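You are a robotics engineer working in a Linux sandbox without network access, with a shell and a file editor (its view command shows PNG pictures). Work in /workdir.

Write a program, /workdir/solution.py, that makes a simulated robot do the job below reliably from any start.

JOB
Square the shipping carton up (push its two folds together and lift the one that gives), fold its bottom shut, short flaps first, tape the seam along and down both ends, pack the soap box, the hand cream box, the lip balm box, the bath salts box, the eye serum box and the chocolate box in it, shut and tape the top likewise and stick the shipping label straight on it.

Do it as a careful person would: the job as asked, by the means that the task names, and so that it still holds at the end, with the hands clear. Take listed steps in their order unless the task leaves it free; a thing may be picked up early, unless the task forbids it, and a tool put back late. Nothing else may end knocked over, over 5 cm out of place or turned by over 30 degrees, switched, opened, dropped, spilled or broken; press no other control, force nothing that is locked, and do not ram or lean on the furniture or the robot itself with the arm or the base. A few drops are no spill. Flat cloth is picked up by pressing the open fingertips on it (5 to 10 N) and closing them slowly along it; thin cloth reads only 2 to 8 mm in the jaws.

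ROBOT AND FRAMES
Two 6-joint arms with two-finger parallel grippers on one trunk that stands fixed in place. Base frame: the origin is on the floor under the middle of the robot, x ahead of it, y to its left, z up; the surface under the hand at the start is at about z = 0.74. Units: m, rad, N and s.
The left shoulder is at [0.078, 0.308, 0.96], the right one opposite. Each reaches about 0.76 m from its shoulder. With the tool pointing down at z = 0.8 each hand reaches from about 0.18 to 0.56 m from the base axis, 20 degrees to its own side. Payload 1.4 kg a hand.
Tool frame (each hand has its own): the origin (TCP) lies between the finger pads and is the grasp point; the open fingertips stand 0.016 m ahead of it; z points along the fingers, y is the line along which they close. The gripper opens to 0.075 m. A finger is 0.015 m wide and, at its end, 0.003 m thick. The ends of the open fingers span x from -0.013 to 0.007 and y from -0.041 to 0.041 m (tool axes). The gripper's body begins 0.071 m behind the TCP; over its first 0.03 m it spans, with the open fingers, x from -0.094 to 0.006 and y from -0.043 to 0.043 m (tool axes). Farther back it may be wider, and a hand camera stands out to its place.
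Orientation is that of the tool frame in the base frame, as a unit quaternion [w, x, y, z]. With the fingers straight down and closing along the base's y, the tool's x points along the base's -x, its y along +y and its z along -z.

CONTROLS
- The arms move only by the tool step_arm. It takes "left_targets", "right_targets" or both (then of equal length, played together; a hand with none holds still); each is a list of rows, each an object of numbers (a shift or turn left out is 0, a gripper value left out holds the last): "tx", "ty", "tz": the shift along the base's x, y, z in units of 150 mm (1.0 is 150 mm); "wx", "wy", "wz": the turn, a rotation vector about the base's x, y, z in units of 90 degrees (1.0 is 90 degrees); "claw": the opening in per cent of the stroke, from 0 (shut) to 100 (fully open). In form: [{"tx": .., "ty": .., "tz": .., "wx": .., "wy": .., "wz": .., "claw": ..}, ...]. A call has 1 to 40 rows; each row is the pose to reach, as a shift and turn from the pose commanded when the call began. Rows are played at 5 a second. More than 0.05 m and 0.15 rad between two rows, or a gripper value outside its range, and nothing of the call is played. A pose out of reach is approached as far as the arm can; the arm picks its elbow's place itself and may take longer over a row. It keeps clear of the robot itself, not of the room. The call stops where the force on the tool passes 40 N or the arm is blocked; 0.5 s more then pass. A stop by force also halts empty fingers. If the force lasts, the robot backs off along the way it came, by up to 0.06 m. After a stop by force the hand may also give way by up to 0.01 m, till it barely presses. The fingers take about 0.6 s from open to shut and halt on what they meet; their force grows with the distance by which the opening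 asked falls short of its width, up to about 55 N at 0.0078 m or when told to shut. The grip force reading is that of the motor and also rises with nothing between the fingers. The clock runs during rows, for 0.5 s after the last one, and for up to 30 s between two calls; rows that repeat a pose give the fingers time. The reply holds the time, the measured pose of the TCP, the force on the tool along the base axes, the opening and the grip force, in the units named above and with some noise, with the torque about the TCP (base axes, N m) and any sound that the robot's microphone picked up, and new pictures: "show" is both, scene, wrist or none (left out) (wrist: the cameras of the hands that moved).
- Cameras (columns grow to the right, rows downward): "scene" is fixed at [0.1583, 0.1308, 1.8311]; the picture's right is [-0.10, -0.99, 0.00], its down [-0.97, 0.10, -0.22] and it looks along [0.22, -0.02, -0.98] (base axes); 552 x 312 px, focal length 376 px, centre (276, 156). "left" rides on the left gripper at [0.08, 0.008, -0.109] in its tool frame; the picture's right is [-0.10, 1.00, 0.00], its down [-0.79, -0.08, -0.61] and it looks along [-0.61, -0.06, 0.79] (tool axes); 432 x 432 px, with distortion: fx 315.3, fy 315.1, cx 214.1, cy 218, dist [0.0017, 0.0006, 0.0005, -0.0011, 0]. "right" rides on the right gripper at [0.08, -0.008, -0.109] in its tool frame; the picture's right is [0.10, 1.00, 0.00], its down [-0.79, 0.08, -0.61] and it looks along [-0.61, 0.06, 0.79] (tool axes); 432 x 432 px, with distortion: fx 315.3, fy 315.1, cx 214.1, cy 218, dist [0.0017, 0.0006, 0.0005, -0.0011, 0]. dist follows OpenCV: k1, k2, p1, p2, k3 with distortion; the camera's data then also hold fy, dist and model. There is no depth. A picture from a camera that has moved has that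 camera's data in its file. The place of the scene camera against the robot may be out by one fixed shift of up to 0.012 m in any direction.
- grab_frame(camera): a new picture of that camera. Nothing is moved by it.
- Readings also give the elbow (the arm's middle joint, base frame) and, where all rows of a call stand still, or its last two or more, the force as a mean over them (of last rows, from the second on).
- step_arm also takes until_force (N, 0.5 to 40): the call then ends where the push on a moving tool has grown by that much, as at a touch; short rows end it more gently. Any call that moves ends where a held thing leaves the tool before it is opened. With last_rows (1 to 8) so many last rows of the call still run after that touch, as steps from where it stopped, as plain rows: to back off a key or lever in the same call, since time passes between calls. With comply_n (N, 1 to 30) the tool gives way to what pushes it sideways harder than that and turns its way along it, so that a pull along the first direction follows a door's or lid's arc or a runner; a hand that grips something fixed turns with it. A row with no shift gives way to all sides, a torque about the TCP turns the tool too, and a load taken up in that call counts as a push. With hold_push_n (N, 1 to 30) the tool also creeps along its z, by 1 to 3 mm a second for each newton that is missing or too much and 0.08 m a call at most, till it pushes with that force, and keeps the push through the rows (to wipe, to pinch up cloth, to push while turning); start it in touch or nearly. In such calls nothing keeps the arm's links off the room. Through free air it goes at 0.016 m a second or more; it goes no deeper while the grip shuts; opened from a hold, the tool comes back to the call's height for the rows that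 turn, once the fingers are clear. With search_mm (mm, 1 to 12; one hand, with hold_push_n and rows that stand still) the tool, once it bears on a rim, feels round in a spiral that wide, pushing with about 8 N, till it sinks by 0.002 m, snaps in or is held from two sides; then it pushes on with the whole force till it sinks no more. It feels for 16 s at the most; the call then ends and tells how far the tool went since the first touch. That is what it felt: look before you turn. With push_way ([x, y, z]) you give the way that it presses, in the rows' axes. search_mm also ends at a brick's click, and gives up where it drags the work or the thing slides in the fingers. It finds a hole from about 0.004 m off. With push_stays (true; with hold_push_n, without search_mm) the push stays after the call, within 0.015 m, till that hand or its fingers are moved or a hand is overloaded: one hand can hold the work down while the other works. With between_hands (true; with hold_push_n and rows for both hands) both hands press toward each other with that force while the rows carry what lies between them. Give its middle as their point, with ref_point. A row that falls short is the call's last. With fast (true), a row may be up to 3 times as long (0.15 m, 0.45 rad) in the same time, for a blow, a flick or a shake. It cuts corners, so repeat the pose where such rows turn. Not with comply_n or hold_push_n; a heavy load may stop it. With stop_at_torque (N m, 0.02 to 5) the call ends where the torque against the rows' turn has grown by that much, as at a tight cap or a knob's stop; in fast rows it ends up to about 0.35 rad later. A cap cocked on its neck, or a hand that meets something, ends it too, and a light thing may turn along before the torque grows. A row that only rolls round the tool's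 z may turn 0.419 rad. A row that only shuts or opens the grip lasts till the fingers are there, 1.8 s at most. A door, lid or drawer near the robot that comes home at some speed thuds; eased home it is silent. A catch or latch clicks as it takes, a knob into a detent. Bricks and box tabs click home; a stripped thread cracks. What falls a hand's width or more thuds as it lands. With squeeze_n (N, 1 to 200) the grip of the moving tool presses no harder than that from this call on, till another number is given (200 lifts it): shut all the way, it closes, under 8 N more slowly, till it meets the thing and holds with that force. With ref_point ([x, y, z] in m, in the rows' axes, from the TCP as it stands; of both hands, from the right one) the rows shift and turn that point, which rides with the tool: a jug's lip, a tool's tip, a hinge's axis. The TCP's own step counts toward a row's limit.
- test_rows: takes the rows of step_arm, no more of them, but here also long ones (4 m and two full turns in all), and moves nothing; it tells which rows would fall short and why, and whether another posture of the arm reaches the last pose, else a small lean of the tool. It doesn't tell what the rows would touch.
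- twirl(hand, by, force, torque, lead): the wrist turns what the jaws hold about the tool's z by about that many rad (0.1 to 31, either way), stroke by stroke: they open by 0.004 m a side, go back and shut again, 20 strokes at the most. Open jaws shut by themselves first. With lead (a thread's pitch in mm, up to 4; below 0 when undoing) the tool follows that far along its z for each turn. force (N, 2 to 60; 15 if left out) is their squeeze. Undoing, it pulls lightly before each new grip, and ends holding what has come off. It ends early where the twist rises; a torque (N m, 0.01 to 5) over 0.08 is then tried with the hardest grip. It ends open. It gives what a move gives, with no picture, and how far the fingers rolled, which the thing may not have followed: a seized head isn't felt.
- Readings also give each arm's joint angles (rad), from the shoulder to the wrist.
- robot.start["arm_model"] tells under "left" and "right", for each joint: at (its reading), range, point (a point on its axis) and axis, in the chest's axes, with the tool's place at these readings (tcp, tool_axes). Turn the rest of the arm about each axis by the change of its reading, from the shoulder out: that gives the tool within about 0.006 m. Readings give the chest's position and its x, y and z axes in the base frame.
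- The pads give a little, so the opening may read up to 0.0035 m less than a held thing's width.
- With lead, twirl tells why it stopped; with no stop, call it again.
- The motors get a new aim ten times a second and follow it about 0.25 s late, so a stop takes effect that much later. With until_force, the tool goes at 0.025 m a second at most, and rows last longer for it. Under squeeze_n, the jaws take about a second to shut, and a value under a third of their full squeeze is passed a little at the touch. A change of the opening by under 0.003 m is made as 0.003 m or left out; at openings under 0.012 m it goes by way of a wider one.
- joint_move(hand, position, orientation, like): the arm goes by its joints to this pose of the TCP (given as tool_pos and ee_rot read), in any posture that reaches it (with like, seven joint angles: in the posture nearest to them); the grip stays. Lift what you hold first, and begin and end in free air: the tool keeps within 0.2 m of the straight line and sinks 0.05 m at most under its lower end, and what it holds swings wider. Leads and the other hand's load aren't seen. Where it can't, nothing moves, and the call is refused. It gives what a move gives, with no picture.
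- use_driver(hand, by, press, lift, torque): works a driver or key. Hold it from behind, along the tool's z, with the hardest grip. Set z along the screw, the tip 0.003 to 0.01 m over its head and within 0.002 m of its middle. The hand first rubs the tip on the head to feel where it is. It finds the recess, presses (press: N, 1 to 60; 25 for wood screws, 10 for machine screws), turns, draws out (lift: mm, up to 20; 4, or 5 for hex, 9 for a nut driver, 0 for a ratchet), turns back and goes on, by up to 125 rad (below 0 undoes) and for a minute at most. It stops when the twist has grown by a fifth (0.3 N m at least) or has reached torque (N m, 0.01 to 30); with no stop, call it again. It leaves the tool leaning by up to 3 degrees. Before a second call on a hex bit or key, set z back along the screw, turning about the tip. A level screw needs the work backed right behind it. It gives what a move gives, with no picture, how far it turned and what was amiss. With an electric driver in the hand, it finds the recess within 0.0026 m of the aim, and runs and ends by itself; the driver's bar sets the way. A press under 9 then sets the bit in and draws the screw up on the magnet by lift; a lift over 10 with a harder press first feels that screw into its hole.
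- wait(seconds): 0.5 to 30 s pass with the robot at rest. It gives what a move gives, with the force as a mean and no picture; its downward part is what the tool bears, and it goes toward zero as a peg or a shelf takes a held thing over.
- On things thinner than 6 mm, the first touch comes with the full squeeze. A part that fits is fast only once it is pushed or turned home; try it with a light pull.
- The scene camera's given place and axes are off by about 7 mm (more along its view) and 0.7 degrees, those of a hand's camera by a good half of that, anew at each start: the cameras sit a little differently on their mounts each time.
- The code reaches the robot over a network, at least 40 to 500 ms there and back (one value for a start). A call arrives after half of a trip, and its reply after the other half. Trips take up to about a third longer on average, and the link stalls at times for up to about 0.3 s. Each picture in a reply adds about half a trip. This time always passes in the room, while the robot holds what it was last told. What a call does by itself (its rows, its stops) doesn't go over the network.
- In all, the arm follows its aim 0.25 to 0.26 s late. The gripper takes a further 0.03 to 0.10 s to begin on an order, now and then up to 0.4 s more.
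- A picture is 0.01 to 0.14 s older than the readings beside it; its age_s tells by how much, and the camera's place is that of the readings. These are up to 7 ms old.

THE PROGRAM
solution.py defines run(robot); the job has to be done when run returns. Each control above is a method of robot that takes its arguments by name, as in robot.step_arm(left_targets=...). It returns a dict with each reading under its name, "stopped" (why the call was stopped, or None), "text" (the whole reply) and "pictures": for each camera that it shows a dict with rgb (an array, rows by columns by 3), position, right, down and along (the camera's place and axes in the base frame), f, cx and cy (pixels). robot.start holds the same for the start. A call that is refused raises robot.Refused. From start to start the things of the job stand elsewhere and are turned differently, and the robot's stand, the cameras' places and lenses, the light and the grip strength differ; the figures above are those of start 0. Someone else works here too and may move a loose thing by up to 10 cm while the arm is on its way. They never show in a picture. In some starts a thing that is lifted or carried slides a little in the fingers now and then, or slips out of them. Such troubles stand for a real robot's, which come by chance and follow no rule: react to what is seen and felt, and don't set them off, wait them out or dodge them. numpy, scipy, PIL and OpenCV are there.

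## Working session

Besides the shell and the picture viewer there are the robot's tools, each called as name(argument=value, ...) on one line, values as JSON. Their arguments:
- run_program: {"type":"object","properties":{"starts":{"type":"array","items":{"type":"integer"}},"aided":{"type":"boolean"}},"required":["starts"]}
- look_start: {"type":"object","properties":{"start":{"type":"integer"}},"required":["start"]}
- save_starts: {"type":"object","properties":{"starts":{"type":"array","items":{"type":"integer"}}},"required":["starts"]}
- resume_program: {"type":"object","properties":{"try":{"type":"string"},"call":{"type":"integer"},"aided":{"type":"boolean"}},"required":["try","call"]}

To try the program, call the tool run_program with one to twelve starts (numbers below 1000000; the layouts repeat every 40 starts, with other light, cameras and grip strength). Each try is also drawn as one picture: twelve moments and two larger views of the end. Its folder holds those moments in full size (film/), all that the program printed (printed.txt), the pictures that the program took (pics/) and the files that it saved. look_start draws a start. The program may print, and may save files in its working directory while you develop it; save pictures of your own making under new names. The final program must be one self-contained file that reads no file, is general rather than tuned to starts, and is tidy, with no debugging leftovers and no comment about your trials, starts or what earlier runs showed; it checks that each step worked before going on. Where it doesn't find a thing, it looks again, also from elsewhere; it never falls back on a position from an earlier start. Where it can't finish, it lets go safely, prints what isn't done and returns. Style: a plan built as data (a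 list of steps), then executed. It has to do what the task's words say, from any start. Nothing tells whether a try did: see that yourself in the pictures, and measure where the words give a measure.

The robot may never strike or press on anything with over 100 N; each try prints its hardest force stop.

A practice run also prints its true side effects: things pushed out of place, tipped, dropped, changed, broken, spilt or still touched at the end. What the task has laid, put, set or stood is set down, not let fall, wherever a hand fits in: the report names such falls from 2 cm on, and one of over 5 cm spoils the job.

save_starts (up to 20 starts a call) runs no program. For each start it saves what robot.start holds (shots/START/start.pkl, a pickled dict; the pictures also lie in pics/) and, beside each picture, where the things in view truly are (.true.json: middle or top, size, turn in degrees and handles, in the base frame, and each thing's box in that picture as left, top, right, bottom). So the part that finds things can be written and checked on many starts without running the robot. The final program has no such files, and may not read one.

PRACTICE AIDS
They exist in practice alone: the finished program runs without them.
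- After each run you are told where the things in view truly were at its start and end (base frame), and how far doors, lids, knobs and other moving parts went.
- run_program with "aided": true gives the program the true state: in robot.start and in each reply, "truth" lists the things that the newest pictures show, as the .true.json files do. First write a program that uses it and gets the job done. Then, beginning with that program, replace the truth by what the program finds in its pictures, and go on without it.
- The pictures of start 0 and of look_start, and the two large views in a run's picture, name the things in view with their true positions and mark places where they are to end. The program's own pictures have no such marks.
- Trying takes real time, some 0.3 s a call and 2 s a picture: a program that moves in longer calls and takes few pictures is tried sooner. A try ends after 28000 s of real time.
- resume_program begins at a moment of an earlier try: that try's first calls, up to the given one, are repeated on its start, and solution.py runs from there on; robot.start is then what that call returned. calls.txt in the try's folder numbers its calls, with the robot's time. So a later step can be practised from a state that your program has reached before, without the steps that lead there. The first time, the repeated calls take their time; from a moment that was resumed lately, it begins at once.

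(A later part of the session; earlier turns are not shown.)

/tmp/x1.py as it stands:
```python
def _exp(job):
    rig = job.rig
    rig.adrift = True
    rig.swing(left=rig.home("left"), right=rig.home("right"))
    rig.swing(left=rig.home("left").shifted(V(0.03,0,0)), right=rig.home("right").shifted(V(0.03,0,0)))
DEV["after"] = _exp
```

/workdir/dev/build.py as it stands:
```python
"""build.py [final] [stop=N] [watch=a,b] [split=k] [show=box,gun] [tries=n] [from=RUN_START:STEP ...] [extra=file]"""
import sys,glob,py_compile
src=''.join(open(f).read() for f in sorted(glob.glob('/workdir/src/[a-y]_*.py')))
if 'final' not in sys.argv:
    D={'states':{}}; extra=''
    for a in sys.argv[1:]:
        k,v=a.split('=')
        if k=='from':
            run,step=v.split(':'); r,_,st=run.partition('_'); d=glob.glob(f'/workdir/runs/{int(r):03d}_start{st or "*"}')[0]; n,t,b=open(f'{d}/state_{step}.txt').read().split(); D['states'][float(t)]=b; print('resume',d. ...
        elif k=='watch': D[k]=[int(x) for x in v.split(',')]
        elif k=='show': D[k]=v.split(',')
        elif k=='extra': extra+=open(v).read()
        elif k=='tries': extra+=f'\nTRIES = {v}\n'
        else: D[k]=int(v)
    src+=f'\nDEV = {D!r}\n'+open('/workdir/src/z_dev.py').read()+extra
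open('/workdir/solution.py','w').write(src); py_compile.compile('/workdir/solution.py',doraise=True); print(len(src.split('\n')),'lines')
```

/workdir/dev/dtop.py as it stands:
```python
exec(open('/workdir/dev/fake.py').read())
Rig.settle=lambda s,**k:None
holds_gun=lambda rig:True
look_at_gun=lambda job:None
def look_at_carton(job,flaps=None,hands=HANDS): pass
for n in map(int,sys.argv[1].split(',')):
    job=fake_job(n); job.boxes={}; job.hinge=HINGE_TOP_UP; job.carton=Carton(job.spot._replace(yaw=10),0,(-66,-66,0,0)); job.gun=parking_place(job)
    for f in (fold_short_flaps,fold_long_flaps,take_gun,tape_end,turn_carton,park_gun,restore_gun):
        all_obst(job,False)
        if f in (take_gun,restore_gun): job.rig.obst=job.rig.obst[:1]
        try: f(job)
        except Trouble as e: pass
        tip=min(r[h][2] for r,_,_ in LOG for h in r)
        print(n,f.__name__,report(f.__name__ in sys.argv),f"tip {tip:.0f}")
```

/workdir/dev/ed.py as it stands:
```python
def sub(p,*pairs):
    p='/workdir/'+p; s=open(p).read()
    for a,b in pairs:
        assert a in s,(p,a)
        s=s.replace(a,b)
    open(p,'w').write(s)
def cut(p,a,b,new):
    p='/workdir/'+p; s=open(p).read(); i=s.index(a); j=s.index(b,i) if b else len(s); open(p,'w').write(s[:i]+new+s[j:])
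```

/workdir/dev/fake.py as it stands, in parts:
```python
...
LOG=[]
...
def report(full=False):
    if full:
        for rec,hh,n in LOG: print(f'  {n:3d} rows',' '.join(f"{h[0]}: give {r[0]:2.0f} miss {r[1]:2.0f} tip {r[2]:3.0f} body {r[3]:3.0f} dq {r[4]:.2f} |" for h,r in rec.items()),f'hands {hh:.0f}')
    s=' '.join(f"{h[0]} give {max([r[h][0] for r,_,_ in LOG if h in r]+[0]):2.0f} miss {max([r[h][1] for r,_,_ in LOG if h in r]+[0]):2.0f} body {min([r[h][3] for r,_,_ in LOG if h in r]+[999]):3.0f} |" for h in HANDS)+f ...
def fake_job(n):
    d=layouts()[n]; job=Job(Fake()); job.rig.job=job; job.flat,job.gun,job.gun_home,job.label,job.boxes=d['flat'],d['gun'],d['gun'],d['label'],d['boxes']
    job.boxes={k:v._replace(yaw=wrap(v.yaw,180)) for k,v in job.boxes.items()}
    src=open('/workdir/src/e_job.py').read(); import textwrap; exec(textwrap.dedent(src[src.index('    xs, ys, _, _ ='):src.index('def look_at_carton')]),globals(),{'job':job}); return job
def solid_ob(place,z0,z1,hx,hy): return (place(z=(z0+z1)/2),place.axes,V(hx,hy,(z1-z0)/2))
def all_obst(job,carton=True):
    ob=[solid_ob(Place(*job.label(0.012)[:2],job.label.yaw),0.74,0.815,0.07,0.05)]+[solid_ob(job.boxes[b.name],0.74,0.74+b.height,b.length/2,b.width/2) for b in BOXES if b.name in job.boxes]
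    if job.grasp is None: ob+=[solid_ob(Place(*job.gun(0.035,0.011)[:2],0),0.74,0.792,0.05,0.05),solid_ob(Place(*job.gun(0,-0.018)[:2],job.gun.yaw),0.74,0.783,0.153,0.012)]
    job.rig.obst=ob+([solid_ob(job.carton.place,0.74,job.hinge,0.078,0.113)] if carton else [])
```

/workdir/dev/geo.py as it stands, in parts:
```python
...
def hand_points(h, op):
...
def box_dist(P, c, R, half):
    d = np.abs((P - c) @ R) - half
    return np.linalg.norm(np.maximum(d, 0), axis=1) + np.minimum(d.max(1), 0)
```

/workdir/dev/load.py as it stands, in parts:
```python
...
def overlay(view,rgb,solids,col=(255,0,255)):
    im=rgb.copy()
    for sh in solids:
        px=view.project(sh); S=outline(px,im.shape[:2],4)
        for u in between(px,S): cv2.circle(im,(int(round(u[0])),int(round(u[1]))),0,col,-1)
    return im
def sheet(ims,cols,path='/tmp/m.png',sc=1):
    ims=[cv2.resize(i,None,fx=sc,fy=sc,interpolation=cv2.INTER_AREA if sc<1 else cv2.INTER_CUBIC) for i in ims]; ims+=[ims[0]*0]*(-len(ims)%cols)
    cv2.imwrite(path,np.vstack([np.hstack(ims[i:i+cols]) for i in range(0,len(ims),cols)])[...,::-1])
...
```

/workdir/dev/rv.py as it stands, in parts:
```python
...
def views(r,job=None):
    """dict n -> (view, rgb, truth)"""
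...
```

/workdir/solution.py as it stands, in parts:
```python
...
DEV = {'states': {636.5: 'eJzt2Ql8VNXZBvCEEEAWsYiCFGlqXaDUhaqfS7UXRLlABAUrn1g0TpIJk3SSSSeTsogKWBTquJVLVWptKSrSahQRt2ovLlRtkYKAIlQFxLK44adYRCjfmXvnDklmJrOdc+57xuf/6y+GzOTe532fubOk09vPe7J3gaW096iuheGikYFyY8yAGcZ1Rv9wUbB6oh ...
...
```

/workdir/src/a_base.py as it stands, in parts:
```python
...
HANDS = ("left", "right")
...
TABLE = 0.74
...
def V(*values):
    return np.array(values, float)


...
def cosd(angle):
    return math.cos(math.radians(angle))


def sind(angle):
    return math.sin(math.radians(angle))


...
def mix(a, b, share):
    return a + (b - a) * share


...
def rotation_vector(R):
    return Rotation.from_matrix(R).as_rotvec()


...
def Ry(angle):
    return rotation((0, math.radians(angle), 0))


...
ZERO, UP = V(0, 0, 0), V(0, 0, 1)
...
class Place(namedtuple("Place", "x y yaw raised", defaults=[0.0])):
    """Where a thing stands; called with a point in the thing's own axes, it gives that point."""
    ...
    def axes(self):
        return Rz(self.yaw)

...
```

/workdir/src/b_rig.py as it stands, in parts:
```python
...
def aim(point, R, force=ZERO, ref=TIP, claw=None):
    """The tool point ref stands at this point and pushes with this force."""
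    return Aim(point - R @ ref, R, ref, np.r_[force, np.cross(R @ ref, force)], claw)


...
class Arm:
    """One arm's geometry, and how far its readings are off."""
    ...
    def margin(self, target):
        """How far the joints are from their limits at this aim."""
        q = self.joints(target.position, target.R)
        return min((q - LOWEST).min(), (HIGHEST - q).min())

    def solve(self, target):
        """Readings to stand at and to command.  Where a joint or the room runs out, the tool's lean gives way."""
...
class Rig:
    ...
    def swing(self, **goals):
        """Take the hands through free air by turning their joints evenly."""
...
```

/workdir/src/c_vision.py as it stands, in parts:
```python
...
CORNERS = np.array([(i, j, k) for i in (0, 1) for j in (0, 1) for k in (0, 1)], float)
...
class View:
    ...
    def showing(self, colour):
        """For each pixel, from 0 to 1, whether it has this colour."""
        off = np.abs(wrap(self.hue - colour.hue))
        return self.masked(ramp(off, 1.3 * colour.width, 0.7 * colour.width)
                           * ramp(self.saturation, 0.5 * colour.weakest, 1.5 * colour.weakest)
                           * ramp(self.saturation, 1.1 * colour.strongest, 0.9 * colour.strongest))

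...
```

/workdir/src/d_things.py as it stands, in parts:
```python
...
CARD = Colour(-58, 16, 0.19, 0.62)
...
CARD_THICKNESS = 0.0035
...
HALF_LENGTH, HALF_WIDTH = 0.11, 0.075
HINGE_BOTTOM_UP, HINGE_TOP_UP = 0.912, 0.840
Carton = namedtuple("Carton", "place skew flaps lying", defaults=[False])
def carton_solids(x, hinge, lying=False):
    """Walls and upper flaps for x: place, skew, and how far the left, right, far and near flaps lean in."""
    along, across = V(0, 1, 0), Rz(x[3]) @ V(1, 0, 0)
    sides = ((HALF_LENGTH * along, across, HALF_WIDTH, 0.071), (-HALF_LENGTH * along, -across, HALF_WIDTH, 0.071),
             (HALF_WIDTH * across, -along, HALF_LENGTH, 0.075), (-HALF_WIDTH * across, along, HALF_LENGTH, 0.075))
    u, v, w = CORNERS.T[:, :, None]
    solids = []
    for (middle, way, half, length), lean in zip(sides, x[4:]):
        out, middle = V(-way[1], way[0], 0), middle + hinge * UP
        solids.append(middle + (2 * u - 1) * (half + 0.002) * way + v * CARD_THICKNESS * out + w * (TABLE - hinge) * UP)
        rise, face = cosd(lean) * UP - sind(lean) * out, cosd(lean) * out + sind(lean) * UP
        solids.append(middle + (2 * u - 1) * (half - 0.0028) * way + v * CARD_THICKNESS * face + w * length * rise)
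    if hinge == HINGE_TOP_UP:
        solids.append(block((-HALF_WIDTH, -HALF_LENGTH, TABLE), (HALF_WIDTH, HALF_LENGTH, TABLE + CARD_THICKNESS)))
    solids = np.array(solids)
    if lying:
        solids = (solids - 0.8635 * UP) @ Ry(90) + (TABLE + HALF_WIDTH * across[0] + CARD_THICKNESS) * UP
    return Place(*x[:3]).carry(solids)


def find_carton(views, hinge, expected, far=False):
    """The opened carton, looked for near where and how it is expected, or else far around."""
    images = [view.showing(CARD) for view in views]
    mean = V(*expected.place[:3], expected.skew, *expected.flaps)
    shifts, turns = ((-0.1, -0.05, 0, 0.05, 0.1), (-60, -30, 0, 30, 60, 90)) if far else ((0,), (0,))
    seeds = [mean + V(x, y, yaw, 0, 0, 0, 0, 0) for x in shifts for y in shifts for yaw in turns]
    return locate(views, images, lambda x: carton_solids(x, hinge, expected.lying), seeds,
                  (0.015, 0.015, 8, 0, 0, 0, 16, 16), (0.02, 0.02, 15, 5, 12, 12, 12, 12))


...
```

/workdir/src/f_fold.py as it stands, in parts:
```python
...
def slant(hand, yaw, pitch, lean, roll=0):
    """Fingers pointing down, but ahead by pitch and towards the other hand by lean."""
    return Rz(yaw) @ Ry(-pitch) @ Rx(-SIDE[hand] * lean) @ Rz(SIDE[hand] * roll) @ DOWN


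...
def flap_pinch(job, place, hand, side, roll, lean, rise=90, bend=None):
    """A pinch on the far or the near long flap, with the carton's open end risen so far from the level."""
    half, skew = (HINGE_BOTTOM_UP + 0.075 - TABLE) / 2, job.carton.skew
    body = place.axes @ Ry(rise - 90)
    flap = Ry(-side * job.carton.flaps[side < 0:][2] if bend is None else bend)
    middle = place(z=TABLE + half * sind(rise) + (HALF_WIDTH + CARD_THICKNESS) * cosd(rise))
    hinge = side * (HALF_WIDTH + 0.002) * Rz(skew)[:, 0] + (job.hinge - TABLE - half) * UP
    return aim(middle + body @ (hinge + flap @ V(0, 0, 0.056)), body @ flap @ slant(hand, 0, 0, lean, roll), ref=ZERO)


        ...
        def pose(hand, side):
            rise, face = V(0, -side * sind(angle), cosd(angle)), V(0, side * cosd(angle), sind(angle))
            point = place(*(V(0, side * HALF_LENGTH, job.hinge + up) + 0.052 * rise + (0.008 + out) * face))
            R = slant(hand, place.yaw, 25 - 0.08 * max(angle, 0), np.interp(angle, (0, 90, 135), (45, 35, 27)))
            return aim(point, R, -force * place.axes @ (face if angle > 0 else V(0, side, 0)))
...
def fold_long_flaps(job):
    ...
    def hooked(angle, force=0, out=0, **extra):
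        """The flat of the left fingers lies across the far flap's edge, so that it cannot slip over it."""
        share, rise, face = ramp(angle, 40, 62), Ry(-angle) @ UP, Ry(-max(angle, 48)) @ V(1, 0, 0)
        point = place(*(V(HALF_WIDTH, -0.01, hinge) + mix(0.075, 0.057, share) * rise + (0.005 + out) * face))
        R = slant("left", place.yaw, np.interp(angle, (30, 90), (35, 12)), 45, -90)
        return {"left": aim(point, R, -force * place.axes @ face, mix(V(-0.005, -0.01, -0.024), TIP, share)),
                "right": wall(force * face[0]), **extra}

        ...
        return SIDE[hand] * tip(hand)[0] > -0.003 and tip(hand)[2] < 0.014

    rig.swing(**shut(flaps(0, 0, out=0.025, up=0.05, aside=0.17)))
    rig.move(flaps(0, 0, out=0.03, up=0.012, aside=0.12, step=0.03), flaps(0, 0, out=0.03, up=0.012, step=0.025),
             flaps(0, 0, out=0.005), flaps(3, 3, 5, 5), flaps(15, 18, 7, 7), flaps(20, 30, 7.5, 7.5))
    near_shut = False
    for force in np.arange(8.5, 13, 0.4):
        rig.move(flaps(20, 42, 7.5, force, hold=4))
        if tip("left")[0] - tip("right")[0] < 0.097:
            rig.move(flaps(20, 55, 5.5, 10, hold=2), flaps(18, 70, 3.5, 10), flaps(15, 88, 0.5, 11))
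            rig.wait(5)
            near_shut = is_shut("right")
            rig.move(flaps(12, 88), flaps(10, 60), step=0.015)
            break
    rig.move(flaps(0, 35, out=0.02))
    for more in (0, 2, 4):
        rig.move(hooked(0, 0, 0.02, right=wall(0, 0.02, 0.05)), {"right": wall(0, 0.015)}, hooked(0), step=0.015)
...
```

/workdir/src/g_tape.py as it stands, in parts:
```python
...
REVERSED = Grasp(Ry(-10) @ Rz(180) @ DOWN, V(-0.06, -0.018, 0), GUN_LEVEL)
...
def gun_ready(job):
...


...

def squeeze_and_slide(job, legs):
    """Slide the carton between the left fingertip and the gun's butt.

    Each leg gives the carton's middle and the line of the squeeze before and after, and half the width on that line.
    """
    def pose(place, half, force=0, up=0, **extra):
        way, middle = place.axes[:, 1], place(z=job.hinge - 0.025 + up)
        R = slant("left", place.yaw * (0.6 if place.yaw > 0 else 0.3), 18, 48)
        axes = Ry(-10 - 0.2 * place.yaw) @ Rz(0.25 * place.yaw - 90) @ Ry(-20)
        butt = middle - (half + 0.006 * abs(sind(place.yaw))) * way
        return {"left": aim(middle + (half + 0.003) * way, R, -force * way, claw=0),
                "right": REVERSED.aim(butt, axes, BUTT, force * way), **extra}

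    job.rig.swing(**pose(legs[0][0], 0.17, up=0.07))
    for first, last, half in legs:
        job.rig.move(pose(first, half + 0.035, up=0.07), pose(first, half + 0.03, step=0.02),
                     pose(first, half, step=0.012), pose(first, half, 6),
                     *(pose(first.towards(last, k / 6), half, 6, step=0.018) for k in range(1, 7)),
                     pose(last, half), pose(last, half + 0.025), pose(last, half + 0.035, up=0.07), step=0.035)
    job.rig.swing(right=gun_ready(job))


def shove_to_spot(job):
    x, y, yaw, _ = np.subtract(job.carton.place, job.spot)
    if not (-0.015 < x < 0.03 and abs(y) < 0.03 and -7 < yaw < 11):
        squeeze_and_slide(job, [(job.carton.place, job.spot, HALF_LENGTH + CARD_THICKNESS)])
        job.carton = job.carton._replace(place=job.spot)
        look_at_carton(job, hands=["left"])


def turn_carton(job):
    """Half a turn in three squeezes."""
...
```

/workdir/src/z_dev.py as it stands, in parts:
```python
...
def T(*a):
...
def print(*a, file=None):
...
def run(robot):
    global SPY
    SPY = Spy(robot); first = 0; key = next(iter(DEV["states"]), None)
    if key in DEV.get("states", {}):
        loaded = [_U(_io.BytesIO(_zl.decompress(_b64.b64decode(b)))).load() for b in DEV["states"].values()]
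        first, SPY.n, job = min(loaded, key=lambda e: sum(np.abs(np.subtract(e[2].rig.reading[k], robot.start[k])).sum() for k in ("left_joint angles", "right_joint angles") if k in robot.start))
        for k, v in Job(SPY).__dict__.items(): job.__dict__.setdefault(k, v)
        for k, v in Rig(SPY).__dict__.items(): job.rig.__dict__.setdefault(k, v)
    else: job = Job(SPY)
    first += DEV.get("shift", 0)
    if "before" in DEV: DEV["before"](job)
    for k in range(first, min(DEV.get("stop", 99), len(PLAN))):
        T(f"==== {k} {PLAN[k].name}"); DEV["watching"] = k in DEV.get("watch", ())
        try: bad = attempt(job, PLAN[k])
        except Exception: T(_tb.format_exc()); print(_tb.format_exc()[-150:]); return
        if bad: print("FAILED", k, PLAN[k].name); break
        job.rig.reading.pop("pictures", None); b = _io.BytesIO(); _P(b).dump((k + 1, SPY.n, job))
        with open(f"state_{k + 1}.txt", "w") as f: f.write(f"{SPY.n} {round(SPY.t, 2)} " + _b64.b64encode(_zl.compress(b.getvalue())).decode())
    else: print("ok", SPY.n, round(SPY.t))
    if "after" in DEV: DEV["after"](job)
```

```bash
cd /workdir; python3 - <<'E'
exec(open('dev/ed.py').read())
sub('src/d_things.py',('(0.015, 0.015, 8, 0, 0, 0, 16, 16)','(0.015, 0.015, 8, 0, 0, 0, 0, 0)'))
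sub('src/f_fold.py',('[0] < 0.097','[0] < 0.101'))
E
cat dev/rv.py; sed -n 1,60p dev/load.py
```

```text
"""views of a run, rebuilt offline with the calibrated arms of its state file"""
exec(open('/workdir/dev/load.py').read())
import pickle as _pk, io as _io, zlib as _zl, base64 as _b64
class _U(_pk.Unpickler):
    def persistent_load(s,n): return None if n=='SPY' else globals()[n]
def rundir(r):
    a,_,st=str(r).partition('_'); return glob.glob(f'/workdir/runs/{int(a):03d}_start{st or "*"}')[0]
def state(r,k=None):
    d=rundir(r); fs=sorted(glob.glob(d+'/state_*.txt'),key=lambda f:int(f.split('_')[-1][:-4])); f=fs[-1] if k is None else f'{d}/state_{k}.txt'
    return _U(_io.BytesIO(_zl.decompress(_b64.b64decode(open(f).read().split()[2])))).load()[2]
def log(r):
    out=[]; f=open(rundir(r)+'/log.pkl','rb')
    while True:
        try: out.append(_pk.load(f))
        except EOFError: return out
def views(r,job=None):
    """dict n -> (view, rgb, truth)"""
    d=rundir(r); job=job or state(r); L=log(r); files=sorted(glob.glob(d+'/pics/*.png')); files=[f for f in files if not os.path.basename(f).startswith('000')]
    grabs=[]; rd={}
    for e in L:
        rd.update(e)
        if e['call']=='grab_frame': grabs.append(dict(rd))
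    files=files[-len(grabs):]; out={}
    for f,e in zip(files,grabs):
        h=f[:-4].split('_')[-1]
        if h=='scene': continue
        pic=json.load(open(f[:-4]+'.json')); pic['rgb']=cv2.imread(f)[...,::-1].copy()
        w,x,y,z=e[h+'_ee_rot']; v=View(pic,job.rig.arms[h],np.delete(e[h+'_joint angles'],2),(V(*e[h+'_tool_pos']),Rotation.from_quat([x,y,z,w]).as_matrix())); v.rgb=pic['rgb']; v.truth=e.get('truth'); v.file=f; out[e['n']]=v
    return out
import sys,pickle,glob,time,json,os
sys.path.insert(0,'/workdir/dev')
for _f in sorted(glob.glob('/workdir/src/[a-y]_*.py')): exec(compile(open(_f).read(),_f,'exec'))
np.set_printoptions(suppress=True,linewidth=200)
def overlay(view,rgb,solids,col=(255,0,255)):
    im=rgb.copy()
    for sh in solids:
        px=view.project(sh); S=outline(px,im.shape[:2],4)
        for u in between(px,S): cv2.circle(im,(int(round(u[0])),int(round(u[1]))),0,col,-1)
    return im
def sheet(ims,cols,path='/tmp/m.png',sc=1):
    ims=[cv2.resize(i,None,fx=sc,fy=sc,interpolation=cv2.INTER_AREA if sc<1 else cv2.INTER_CUBIC) for i in ims]; ims+=[ims[0]*0]*(-len(ims)%cols)
    cv2.imwrite(path,np.vstack([np.hstack(ims[i:i+cols]) for i in range(0,len(ims),cols)])[...,::-1])
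def layouts():
    L=pickle.load(open('/workdir/dev/lay.pkl','rb'))
    return {n:{k:(Place(*v) if k!='boxes' else {a:Place(*b) for a,b in v.items()}) for k,v in d.items()} for n,d in L.items()}
```

```bash
cd /workdir; cat > /tmp/v.py <<'E'
exec(open('/workdir/dev/rv.py').read())
vs=views(85); ims=[]
for n in (303,304,306):
    v=vs[n]; x=V(0.4158,0.0622,16,0,87,87,52,52)
    m=np.nan_to_num(v.showing(CARD)); rgb=v.rgb.copy(); rgb[...,1]=np.where(m>0.5,rgb[...,1]*0.75,rgb[...,1])
    ims.append(overlay(v,rgb,[carton_solids(x,0.84)],(0,255,255)))
sheet(ims,3)
E
python3 /tmp/v.py
```

```text
(no output)
```

View /tmp/m.png

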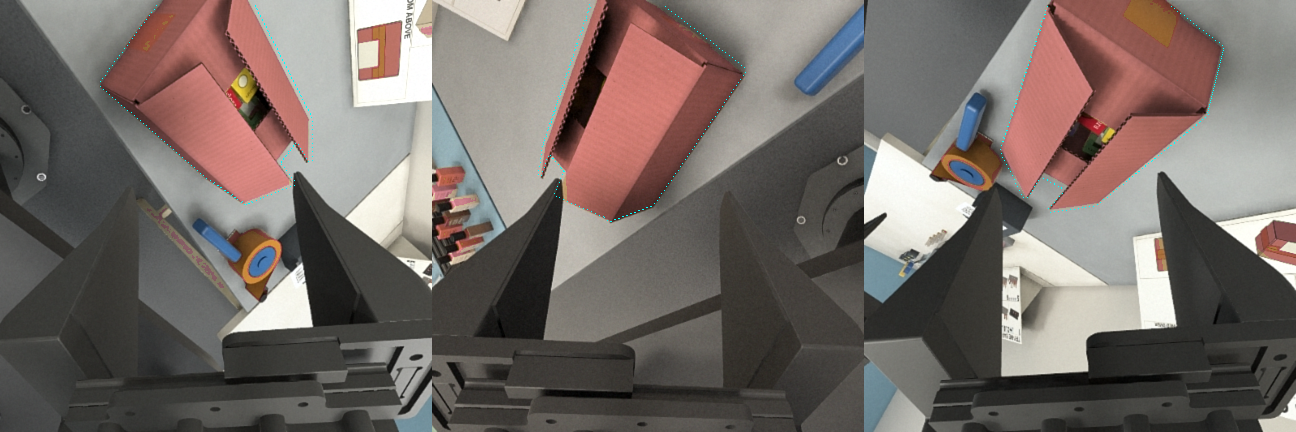

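```bash
cd /workdir; python3 - <<'E'
exec(open('dev/ed.py').read())
sub('src/d_things.py',('HINGE_BOTTOM_UP, HINGE_TOP_UP = 0.912, 0.840','HINGE_BOTTOM_UP, HINGE_TOP_UP, FLAP = 0.911, 0.838, 0.075'))
cut('src/d_things.py','    sides = ((HALF_LENGTH * along','    if hinge == HINGE_TOP_UP','''    sides = ((HALF_LENGTH * along, across, HALF_WIDTH, 0.004), (-HALF_LENGTH * along, -across, HALF_WIDTH, 0.004),
             (HALF_WIDTH * across, -along, HALF_LENGTH, 0), (-HALF_WIDTH * across, along, HALF_LENGTH, 0))
    u, v, w = (CORNERS * V(2, CARD_THICKNESS, 1) - V(1, CARD_THICKNESS / 2, 0)).T[:, :, None]
    solids = []
    for (middle, way, half, lower), lean in zip(sides, x[4:]):
        out = V(-way[1], way[0], 0)
        pivot = middle + CARD_THICKNESS / 2 * out + (hinge - lower) * UP
        solids.append(pivot + u * (half + 0.002) * way + v * out + w * (TABLE - pivot[2]) * UP)
        rise, face = cosd(lean) * UP - sind(lean) * out, cosd(lean) * out + sind(lean) * UP
        solids.append(pivot + u * (half - 0.002) * way + v * face + w * FLAP * rise)
''')
sub('src/f_fold.py',('HINGE_BOTTOM_UP + 0.075','HINGE_BOTTOM_UP + FLAP'),('mix(0.075, 0.057, share)','mix(FLAP, 0.057, share)'))
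E
cat > /tmp/v.py <<'E'
exec(open('/workdir/dev/rv.py').read())
vs=views(85)
for ns in ((303,304),(303,304,306,307),(303,306),(304,307)):
    f=find_carton([vs[n] for n in ns],0.838,Carton(Place(0.412,0.06,10),0,(85,85,50,50))); print(f.x.round(3),round(f.share,2),f.count)
vs=views(82)
for ns in ((267,268),(252,)):
    f=find_carton([vs[n] for n in ns],0.838,Carton(Place(0.412,0.06,10),0,(85,85,0,0) if len(ns)>1 else (-66,-66,0,0))); print(f.x.round(3),round(f.share,2),f.count)
E
python3 /tmp/v.py; grep -n "hinge" src/g_tape.py src/h_turn.py src/i_pack.py | cut -c1-150
```

```text
[ 0.412  0.063 15.727  3.62  86.522 85.667 50.985 58.371] 0.83 268
[ 0.414  0.065 15.677  0.885 86.062 85.411 52.553 53.549] 0.86 585
[ 0.415  0.063 15.894 -2.553 85.    85.59  53.532 52.366] 0.84 292
[ 0.413  0.064 14.511  1.007 85.098 83.123 52.522 52.978] 0.89 304
[ 0.413  0.059  9.666 -0.652 86.652 86.494  0.894 -0.239] 0.94 288
[  0.416   0.057   9.308  -1.836 -65.303 -69.307   0.39    0.484] 0.96 128
src/g_tape.py:14:    return REVERSED.aim(V(0.46, job.carton.place.y - 0.27, job.hinge + 0.04), gun_axes(10, -85), ROLLER)
src/g_tape.py:108:    rig, place, top = job.rig, job.carton.place, job.hinge + CARD_THICKNESS
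src/g_tape.py:151:        way, middle = place.axes[:, 1], place(z=job.hinge - 0.025 + up)
src/h_turn.py:24:    job.hinge, job.carton = HINGE_TOP_UP, Carton(last, 0, (0, 0, 0, 0))
src/h_turn.py:35:            point = place(*(V(0, side * HALF_LENGTH, job.hinge + up) + 0.052 * rise + (0.004 + out) * face))
src/i_pack.py:36:    target, carton = grasp.lying(place), job.carton.place if job.hinge == HINGE_TOP_UP else job.spot._replace(yaw=10)
```

```bash
cd /workdir; python3 - <<'E'
exec(open('dev/ed.py').read())
sub('src/d_things.py',('''    mean = V(*expected.place[:3], expected.skew, *expected.flaps)
''','''    loose = hinge == HINGE_BOTTOM_UP
    mean = V(*expected.place[:3], expected.skew * loose, *expected.flaps)
'''),('(0.02, 0.02, 15, 5, 12, 12, 12, 12)','(0.02, 0.02, 15, 5 if loose else 0.3, 12, 12, 12, 12)'))
sub('src/z_dev.py',('''    first += DEV''','''    job.hinge = min((HINGE_BOTTOM_UP, HINGE_TOP_UP), key=lambda h: abs(h - job.hinge))
    first += DEV'''))
E
cat > /tmp/w.py <<'E'
exec(open('/workdir/dev/fake.py').read())
arm=Arm('left')
for pitch,lean,roll in ((18,48,0),(18,48,25),(10,48,20),(12,48,40),(5,48,0),(18,48,45)):
  out=[]
  for y in (0.035,0.095):
   for hinge in (0.838,0.911):
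    g=[];b=[];m=[]
    for yaw,half in ((15,.1135),(45,.1135),(-45,.0785),(45,.0785),(-45,.1135),(0,.1135)):
      for o,up in ((0,0),(0.035,0.07),(0.03,0)):
        place=Place(0.412,y,yaw); way=place.axes[:,1]
        t=aim(place(z=hinge-0.025+up)+(half+o+0.003)*way,slant('left',yaw*(0.6 if yaw>0 else 0.3),pitch,lean,roll),-6*way*(o==0))
        q=arm.solve(t)[0]; p,R=arm.pose(q); P,tip=geo.hand_points('left',0); W=P@R.T+p
        d=geo.box_dist(W,*solid_ob(place if half>0.1 else place._replace(yaw=yaw+90),0.74,hinge,0.078,0.113))
        g.append(np.degrees(np.linalg.norm(rotation_vector(R@t.R.T)))); b.append(d[~tip].min()*1000); m.append(arm.margin(t))
    out.append(f'give {max(g):.0f} body {min(b):.0f} m {min(m):.2f}')
  print(pitch,lean,roll,' | '.join(out))
E
python3 /tmp/w.py
```

```text
18 48 0 give 27 body 2 m 0.16 | give 0 body 6 m 0.08 | give 27 body 2 m 0.19 | give 2 body 6 m -0.26
18 48 25 give 14 body 7 m 0.12 | give 0 body 7 m 0.09 | give 14 body 7 m 0.17 | give 2 body 7 m -0.26
10 48 20 give 10 body 8 m 0.04 | give 4 body 8 m -0.26 | give 10 body 8 m -0.26 | give 7 body 8 m -0.33
12 48 40 give 0 body 10 m 0.15 | give 2 body 10 m -0.26 | give 0 body 10 m -0.04 | give 6 body 10 m -0.31
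5 48 0 give 17 body 3 m -0.26 | give 8 body 5 m -0.27 | give 17 body 3 m -0.26 | give 11 body 5 m -0.39
18 48 45 give 3 body 9 m 0.08 | give 0 body 9 m 0.14 | give 3 body 9 m 0.14 | give 2 body 9 m -0.15
```

```bash
cd /workdir; python3 - <<'E'
exec(open('dev/ed.py').read())
sub('src/g_tape.py',('0.3), 18, 48)','0.3), 18, 48, 45)'))
E
cat > /tmp/w.py <<'E'
exec(open('/workdir/dev/fake.py').read())
def look_at_carton(job,flaps=None,hands=HANDS): pass
src=open('/workdir/src/g_tape.py').read(); src=src[src.index('def squeeze_and_slide'):src.index('def shove_to_spot')]
for nose in (-20,-30):
  exec(src.replace('@ Ry(-20)',f'@ Ry({nose})')); out=[]
  for n in (8,0,5,29,31,32,38,12):
    job=fake_job(n); job.boxes={}; job.hinge=HINGE_TOP_UP; job.carton=Carton(job.spot,0,(90,)*4); job.grasp=REVERSED; all_obst(job,False)
    job.rig.swing(right=gun_ready(job)); LOG.clear(); turn_carton(job); tip=min(r[h][2] for r,_,_ in LOG for h in r)
    print(nose,n,report(),f'tip {tip:.0f}')
E
python3 /tmp/w.py
```

```text
-20 8 l give  3 miss  0 body  22 | r give  8 miss  0 body  54 | hands 100 tip -15
-20 0 l give  3 miss  0 body  22 | r give  8 miss  0 body  54 | hands 100 tip 6
-20 5 l give  3 miss  0 body  22 | r give  7 miss  0 body  54 | hands 100 tip 6
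-20 29 l give  3 miss  0 body  22 | r give  8 miss  0 body  54 | hands 100 tip 1
-20 31 l give  3 miss  0 body  22 | r give  3 miss  0 body  54 | hands 100 tip 5
-20 32 l give  3 miss  0 body  22 | r give  8 miss  0 body  54 | hands 100 tip -8
-20 38 l give  3 miss  0 body  22 | r give  8 miss  0 body  54 | hands 100 tip -8
-20 12 l give  3 miss  0 body  22 | r give  8 miss  0 body  54 | hands 100 tip 25
-30 8 l give  3 miss  0 body  22 | r give 17 miss  1 body  54 | hands 90 tip -10
-30 0 l give  3 miss  0 body  22 | r give 16 miss  1 body  54 | hands 89 tip 10
-30 5 l give  3 miss  0 body  22 | r give 15 miss  0 body  55 | hands 88 tip 19
-30 29 l give  3 miss  0 body  22 | r give 17 miss  1 body  54 | hands 90 tip 4
-30 31 l give  3 miss  0 body  22 | r give 11 miss  0 body  59 | hands 86 tip 18
-30 32 l give  3 miss  0 body  22 | r give 17 miss  1 body  54 | hands 90 tip -8
-30 38 l give  3 miss  0 body  22 | r give 17 miss  1 body  54 | hands 90 tip -8
-30 12 l give  3 miss  0 body  22 | r give 17 miss  1 body  54 | hands 90 tip 35
```

```bash
cd /workdir; cat > /tmp/w.py <<'E'
exec(open('/workdir/dev/fake.py').read())
def look_at_carton(job,flaps=None,hands=HANDS): pass
for n in (8,38):
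    job=fake_job(n); job.boxes={}; job.hinge=HINGE_TOP_UP; job.carton=Carton(job.spot,0,(90,)*4); job.grasp=REVERSED; all_obst(job,False)
    print(job.spot,job.label)
    job.rig.swing(right=gun_ready(job)); turn_carton(job); report(True)
E
python3 /tmp/w.py
```

```text
Place(x=0.412, y=np.float64(0.095), yaw=15, raised=0.0) Place(x=0.41, y=-0.317, yaw=1.0, raised=0.0)
   20 rows r: give  0 miss  0 tip -14 body 152 dq 0.09 | hands 267
   18 rows l: give  0 miss  0 tip 127 body 104 dq 0.05 | r: give  0 miss  0 tip -15 body 142 dq 0.09 | hands 282
   22 rows l: give  3 miss  0 tip  68 body  22 dq 0.20 | r: give  1 miss  0 tip  40 body  83 dq 0.10 | hands 164
   33 rows l: give  0 miss  0 tip  69 body  31 dq 0.41 | r: give  8 miss  0 tip  50 body  77 dq 0.17 | hands 100
   33 rows l: give  0 miss  0 tip  69 body  69 dq 0.54 | r: give  5 miss  0 tip  25 body  54 dq 0.20 | hands 145
   19 rows r: give  0 miss  0 tip -10 body 157 dq 0.09 | hands 258
Place(x=0.412, y=np.float64(0.095), yaw=15, raised=0.0) Place(x=0.44, y=-0.317, yaw=-6.0, raised=0.0)
   20 rows r: give  0 miss  0 tip -14 body 152 dq 0.09 | hands 267
   18 rows l: give  0 miss  0 tip 127 body 104 dq 0.05 | r: give  0 miss  0 tip  -8 body 139 dq 0.09 | hands 282
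   22 rows l: give  3 miss  0 tip  68 body  22 dq 0.20 | r: give  1 miss  0 tip  38 body  83 dq 0.10 | hands 164
   33 rows l: give  0 miss  0 tip  69 body  31 dq 0.41 | r: give  8 miss  0 tip  50 body  77 dq 0.17 | hands 100
   33 rows l: give  0 miss  0 tip  69 body  69 dq 0.54 | r: give  5 miss  0 tip  25 body  54 dq 0.20 | hands 145
   19 rows r: give  0 miss  0 tip  -8 body 154 dq 0.09 | hands 258
```

```bash
cd /workdir; python3 - <<'E'
exec(open('dev/ed.py').read())
sub('src/g_tape.py',('job.carton.place.y - 0.27, job.hinge + 0.04)','job.carton.place.y - 0.27, 0.95)'))
E
python3 dev/dtop.py 8,38,32,5,29 | grep -v fold_; python3 dev/build.py from=85:25 tries=1 show=gun,label; cat /tmp/x1.py >/dev/null; ls runs/080_start13/pics | grep right | tail -12
```

```text
8 take_gun l give  0 miss  0 body 999 | r give  0 miss  0 body  21 | hands 142 tip 3
8 tape_end l give  0 miss  0 body 119 | r give  1 miss  0 body  49 | hands 41 tip 6
8 turn_carton l give  3 miss  0 body  22 | r give  8 miss  0 body  75 | hands 100 tip 16
8 park_gun l give  0 miss  0 body 114 | r give  0 miss  0 body  28 | hands 215 tip 0
8 restore_gun l give  0 miss  0 body 999 | r give  0 miss  0 body  32 | hands 226 tip 0
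38 take_gun l give  0 miss  0 body 999 | r give  0 miss  0 body  21 | hands 142 tip 2
38 tape_end l give  0 miss  0 body 119 | r give  1 miss  0 body  49 | hands 41 tip 6
38 turn_carton l give  3 miss  0 body  22 | r give  8 miss  0 body  75 | hands 100 tip 16
38 park_gun l give  0 miss  0 body 114 | r give  0 miss  0 body  28 | hands 191 tip -0
38 restore_gun l give  0 miss  0 body 999 | r give  0 miss  0 body  19 | hands 204 tip 0
32 take_gun l give  0 miss  0 body 999 | r give  0 miss  0 body  24 | hands 142 tip 3
32 tape_end l give  0 miss  0 body 119 | r give  1 miss  0 body  49 | hands 41 tip 6
32 turn_carton l give  3 miss  0 body  22 | r give  8 miss  0 body  75 | hands 100 tip 24
32 park_gun l give  0 miss  0 body 114 | r give  0 miss  0 body  28 | hands 239 tip 0
32 restore_gun l give  0 miss  0 body 999 | r give  0 miss  0 body  32 | hands 241 tip 0
5 take_gun l give  0 miss  0 body 999 | r give  0 miss  0 body  22 | hands 142 tip 2
5 tape_end l give  0 miss  0 body 119 | r give  1 miss  0 body  67 | hands 41 tip 6
5 turn_carton l give  3 miss  0 body  22 | r give  7 miss  0 body  75 | hands 100 tip 25
5 park_gun l give  0 miss  0 body 112 | r give  0 miss  0 body  28 | hands 228 tip -0
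5 restore_gun l give  0 miss  0 body 999 | r give  0 miss  0 body  32 | hands 236 tip -0
29 take_gun l give  0 miss  0 body 999 | r give  0 miss  0 body  28 | hands 141 tip 2
29 tape_end l give  0 miss  0 body 119 | r give  1 miss  0 body  68 | hands 41 tip 6
29 turn_carton l give  3 miss  0 body  22 | r give  8 miss  0 body  75 | hands 100 tip 25
29 park_gun l give  0 miss  0 body 114 | r give  0 miss  0 body  28 | hands 277 tip 0
29 restore_gun l give  0 miss  0 body 999 | r give  0 miss  0 body  32 | hands 272 tip -0
resume 085_start13 call 307
1738 lines
315_right.json
315_right.png
337_right.json
337_right.png
339_right.json
339_right.png
341_right.json
341_right.png
343_right.json
343_right.png
346_right.json
346_right.png
```

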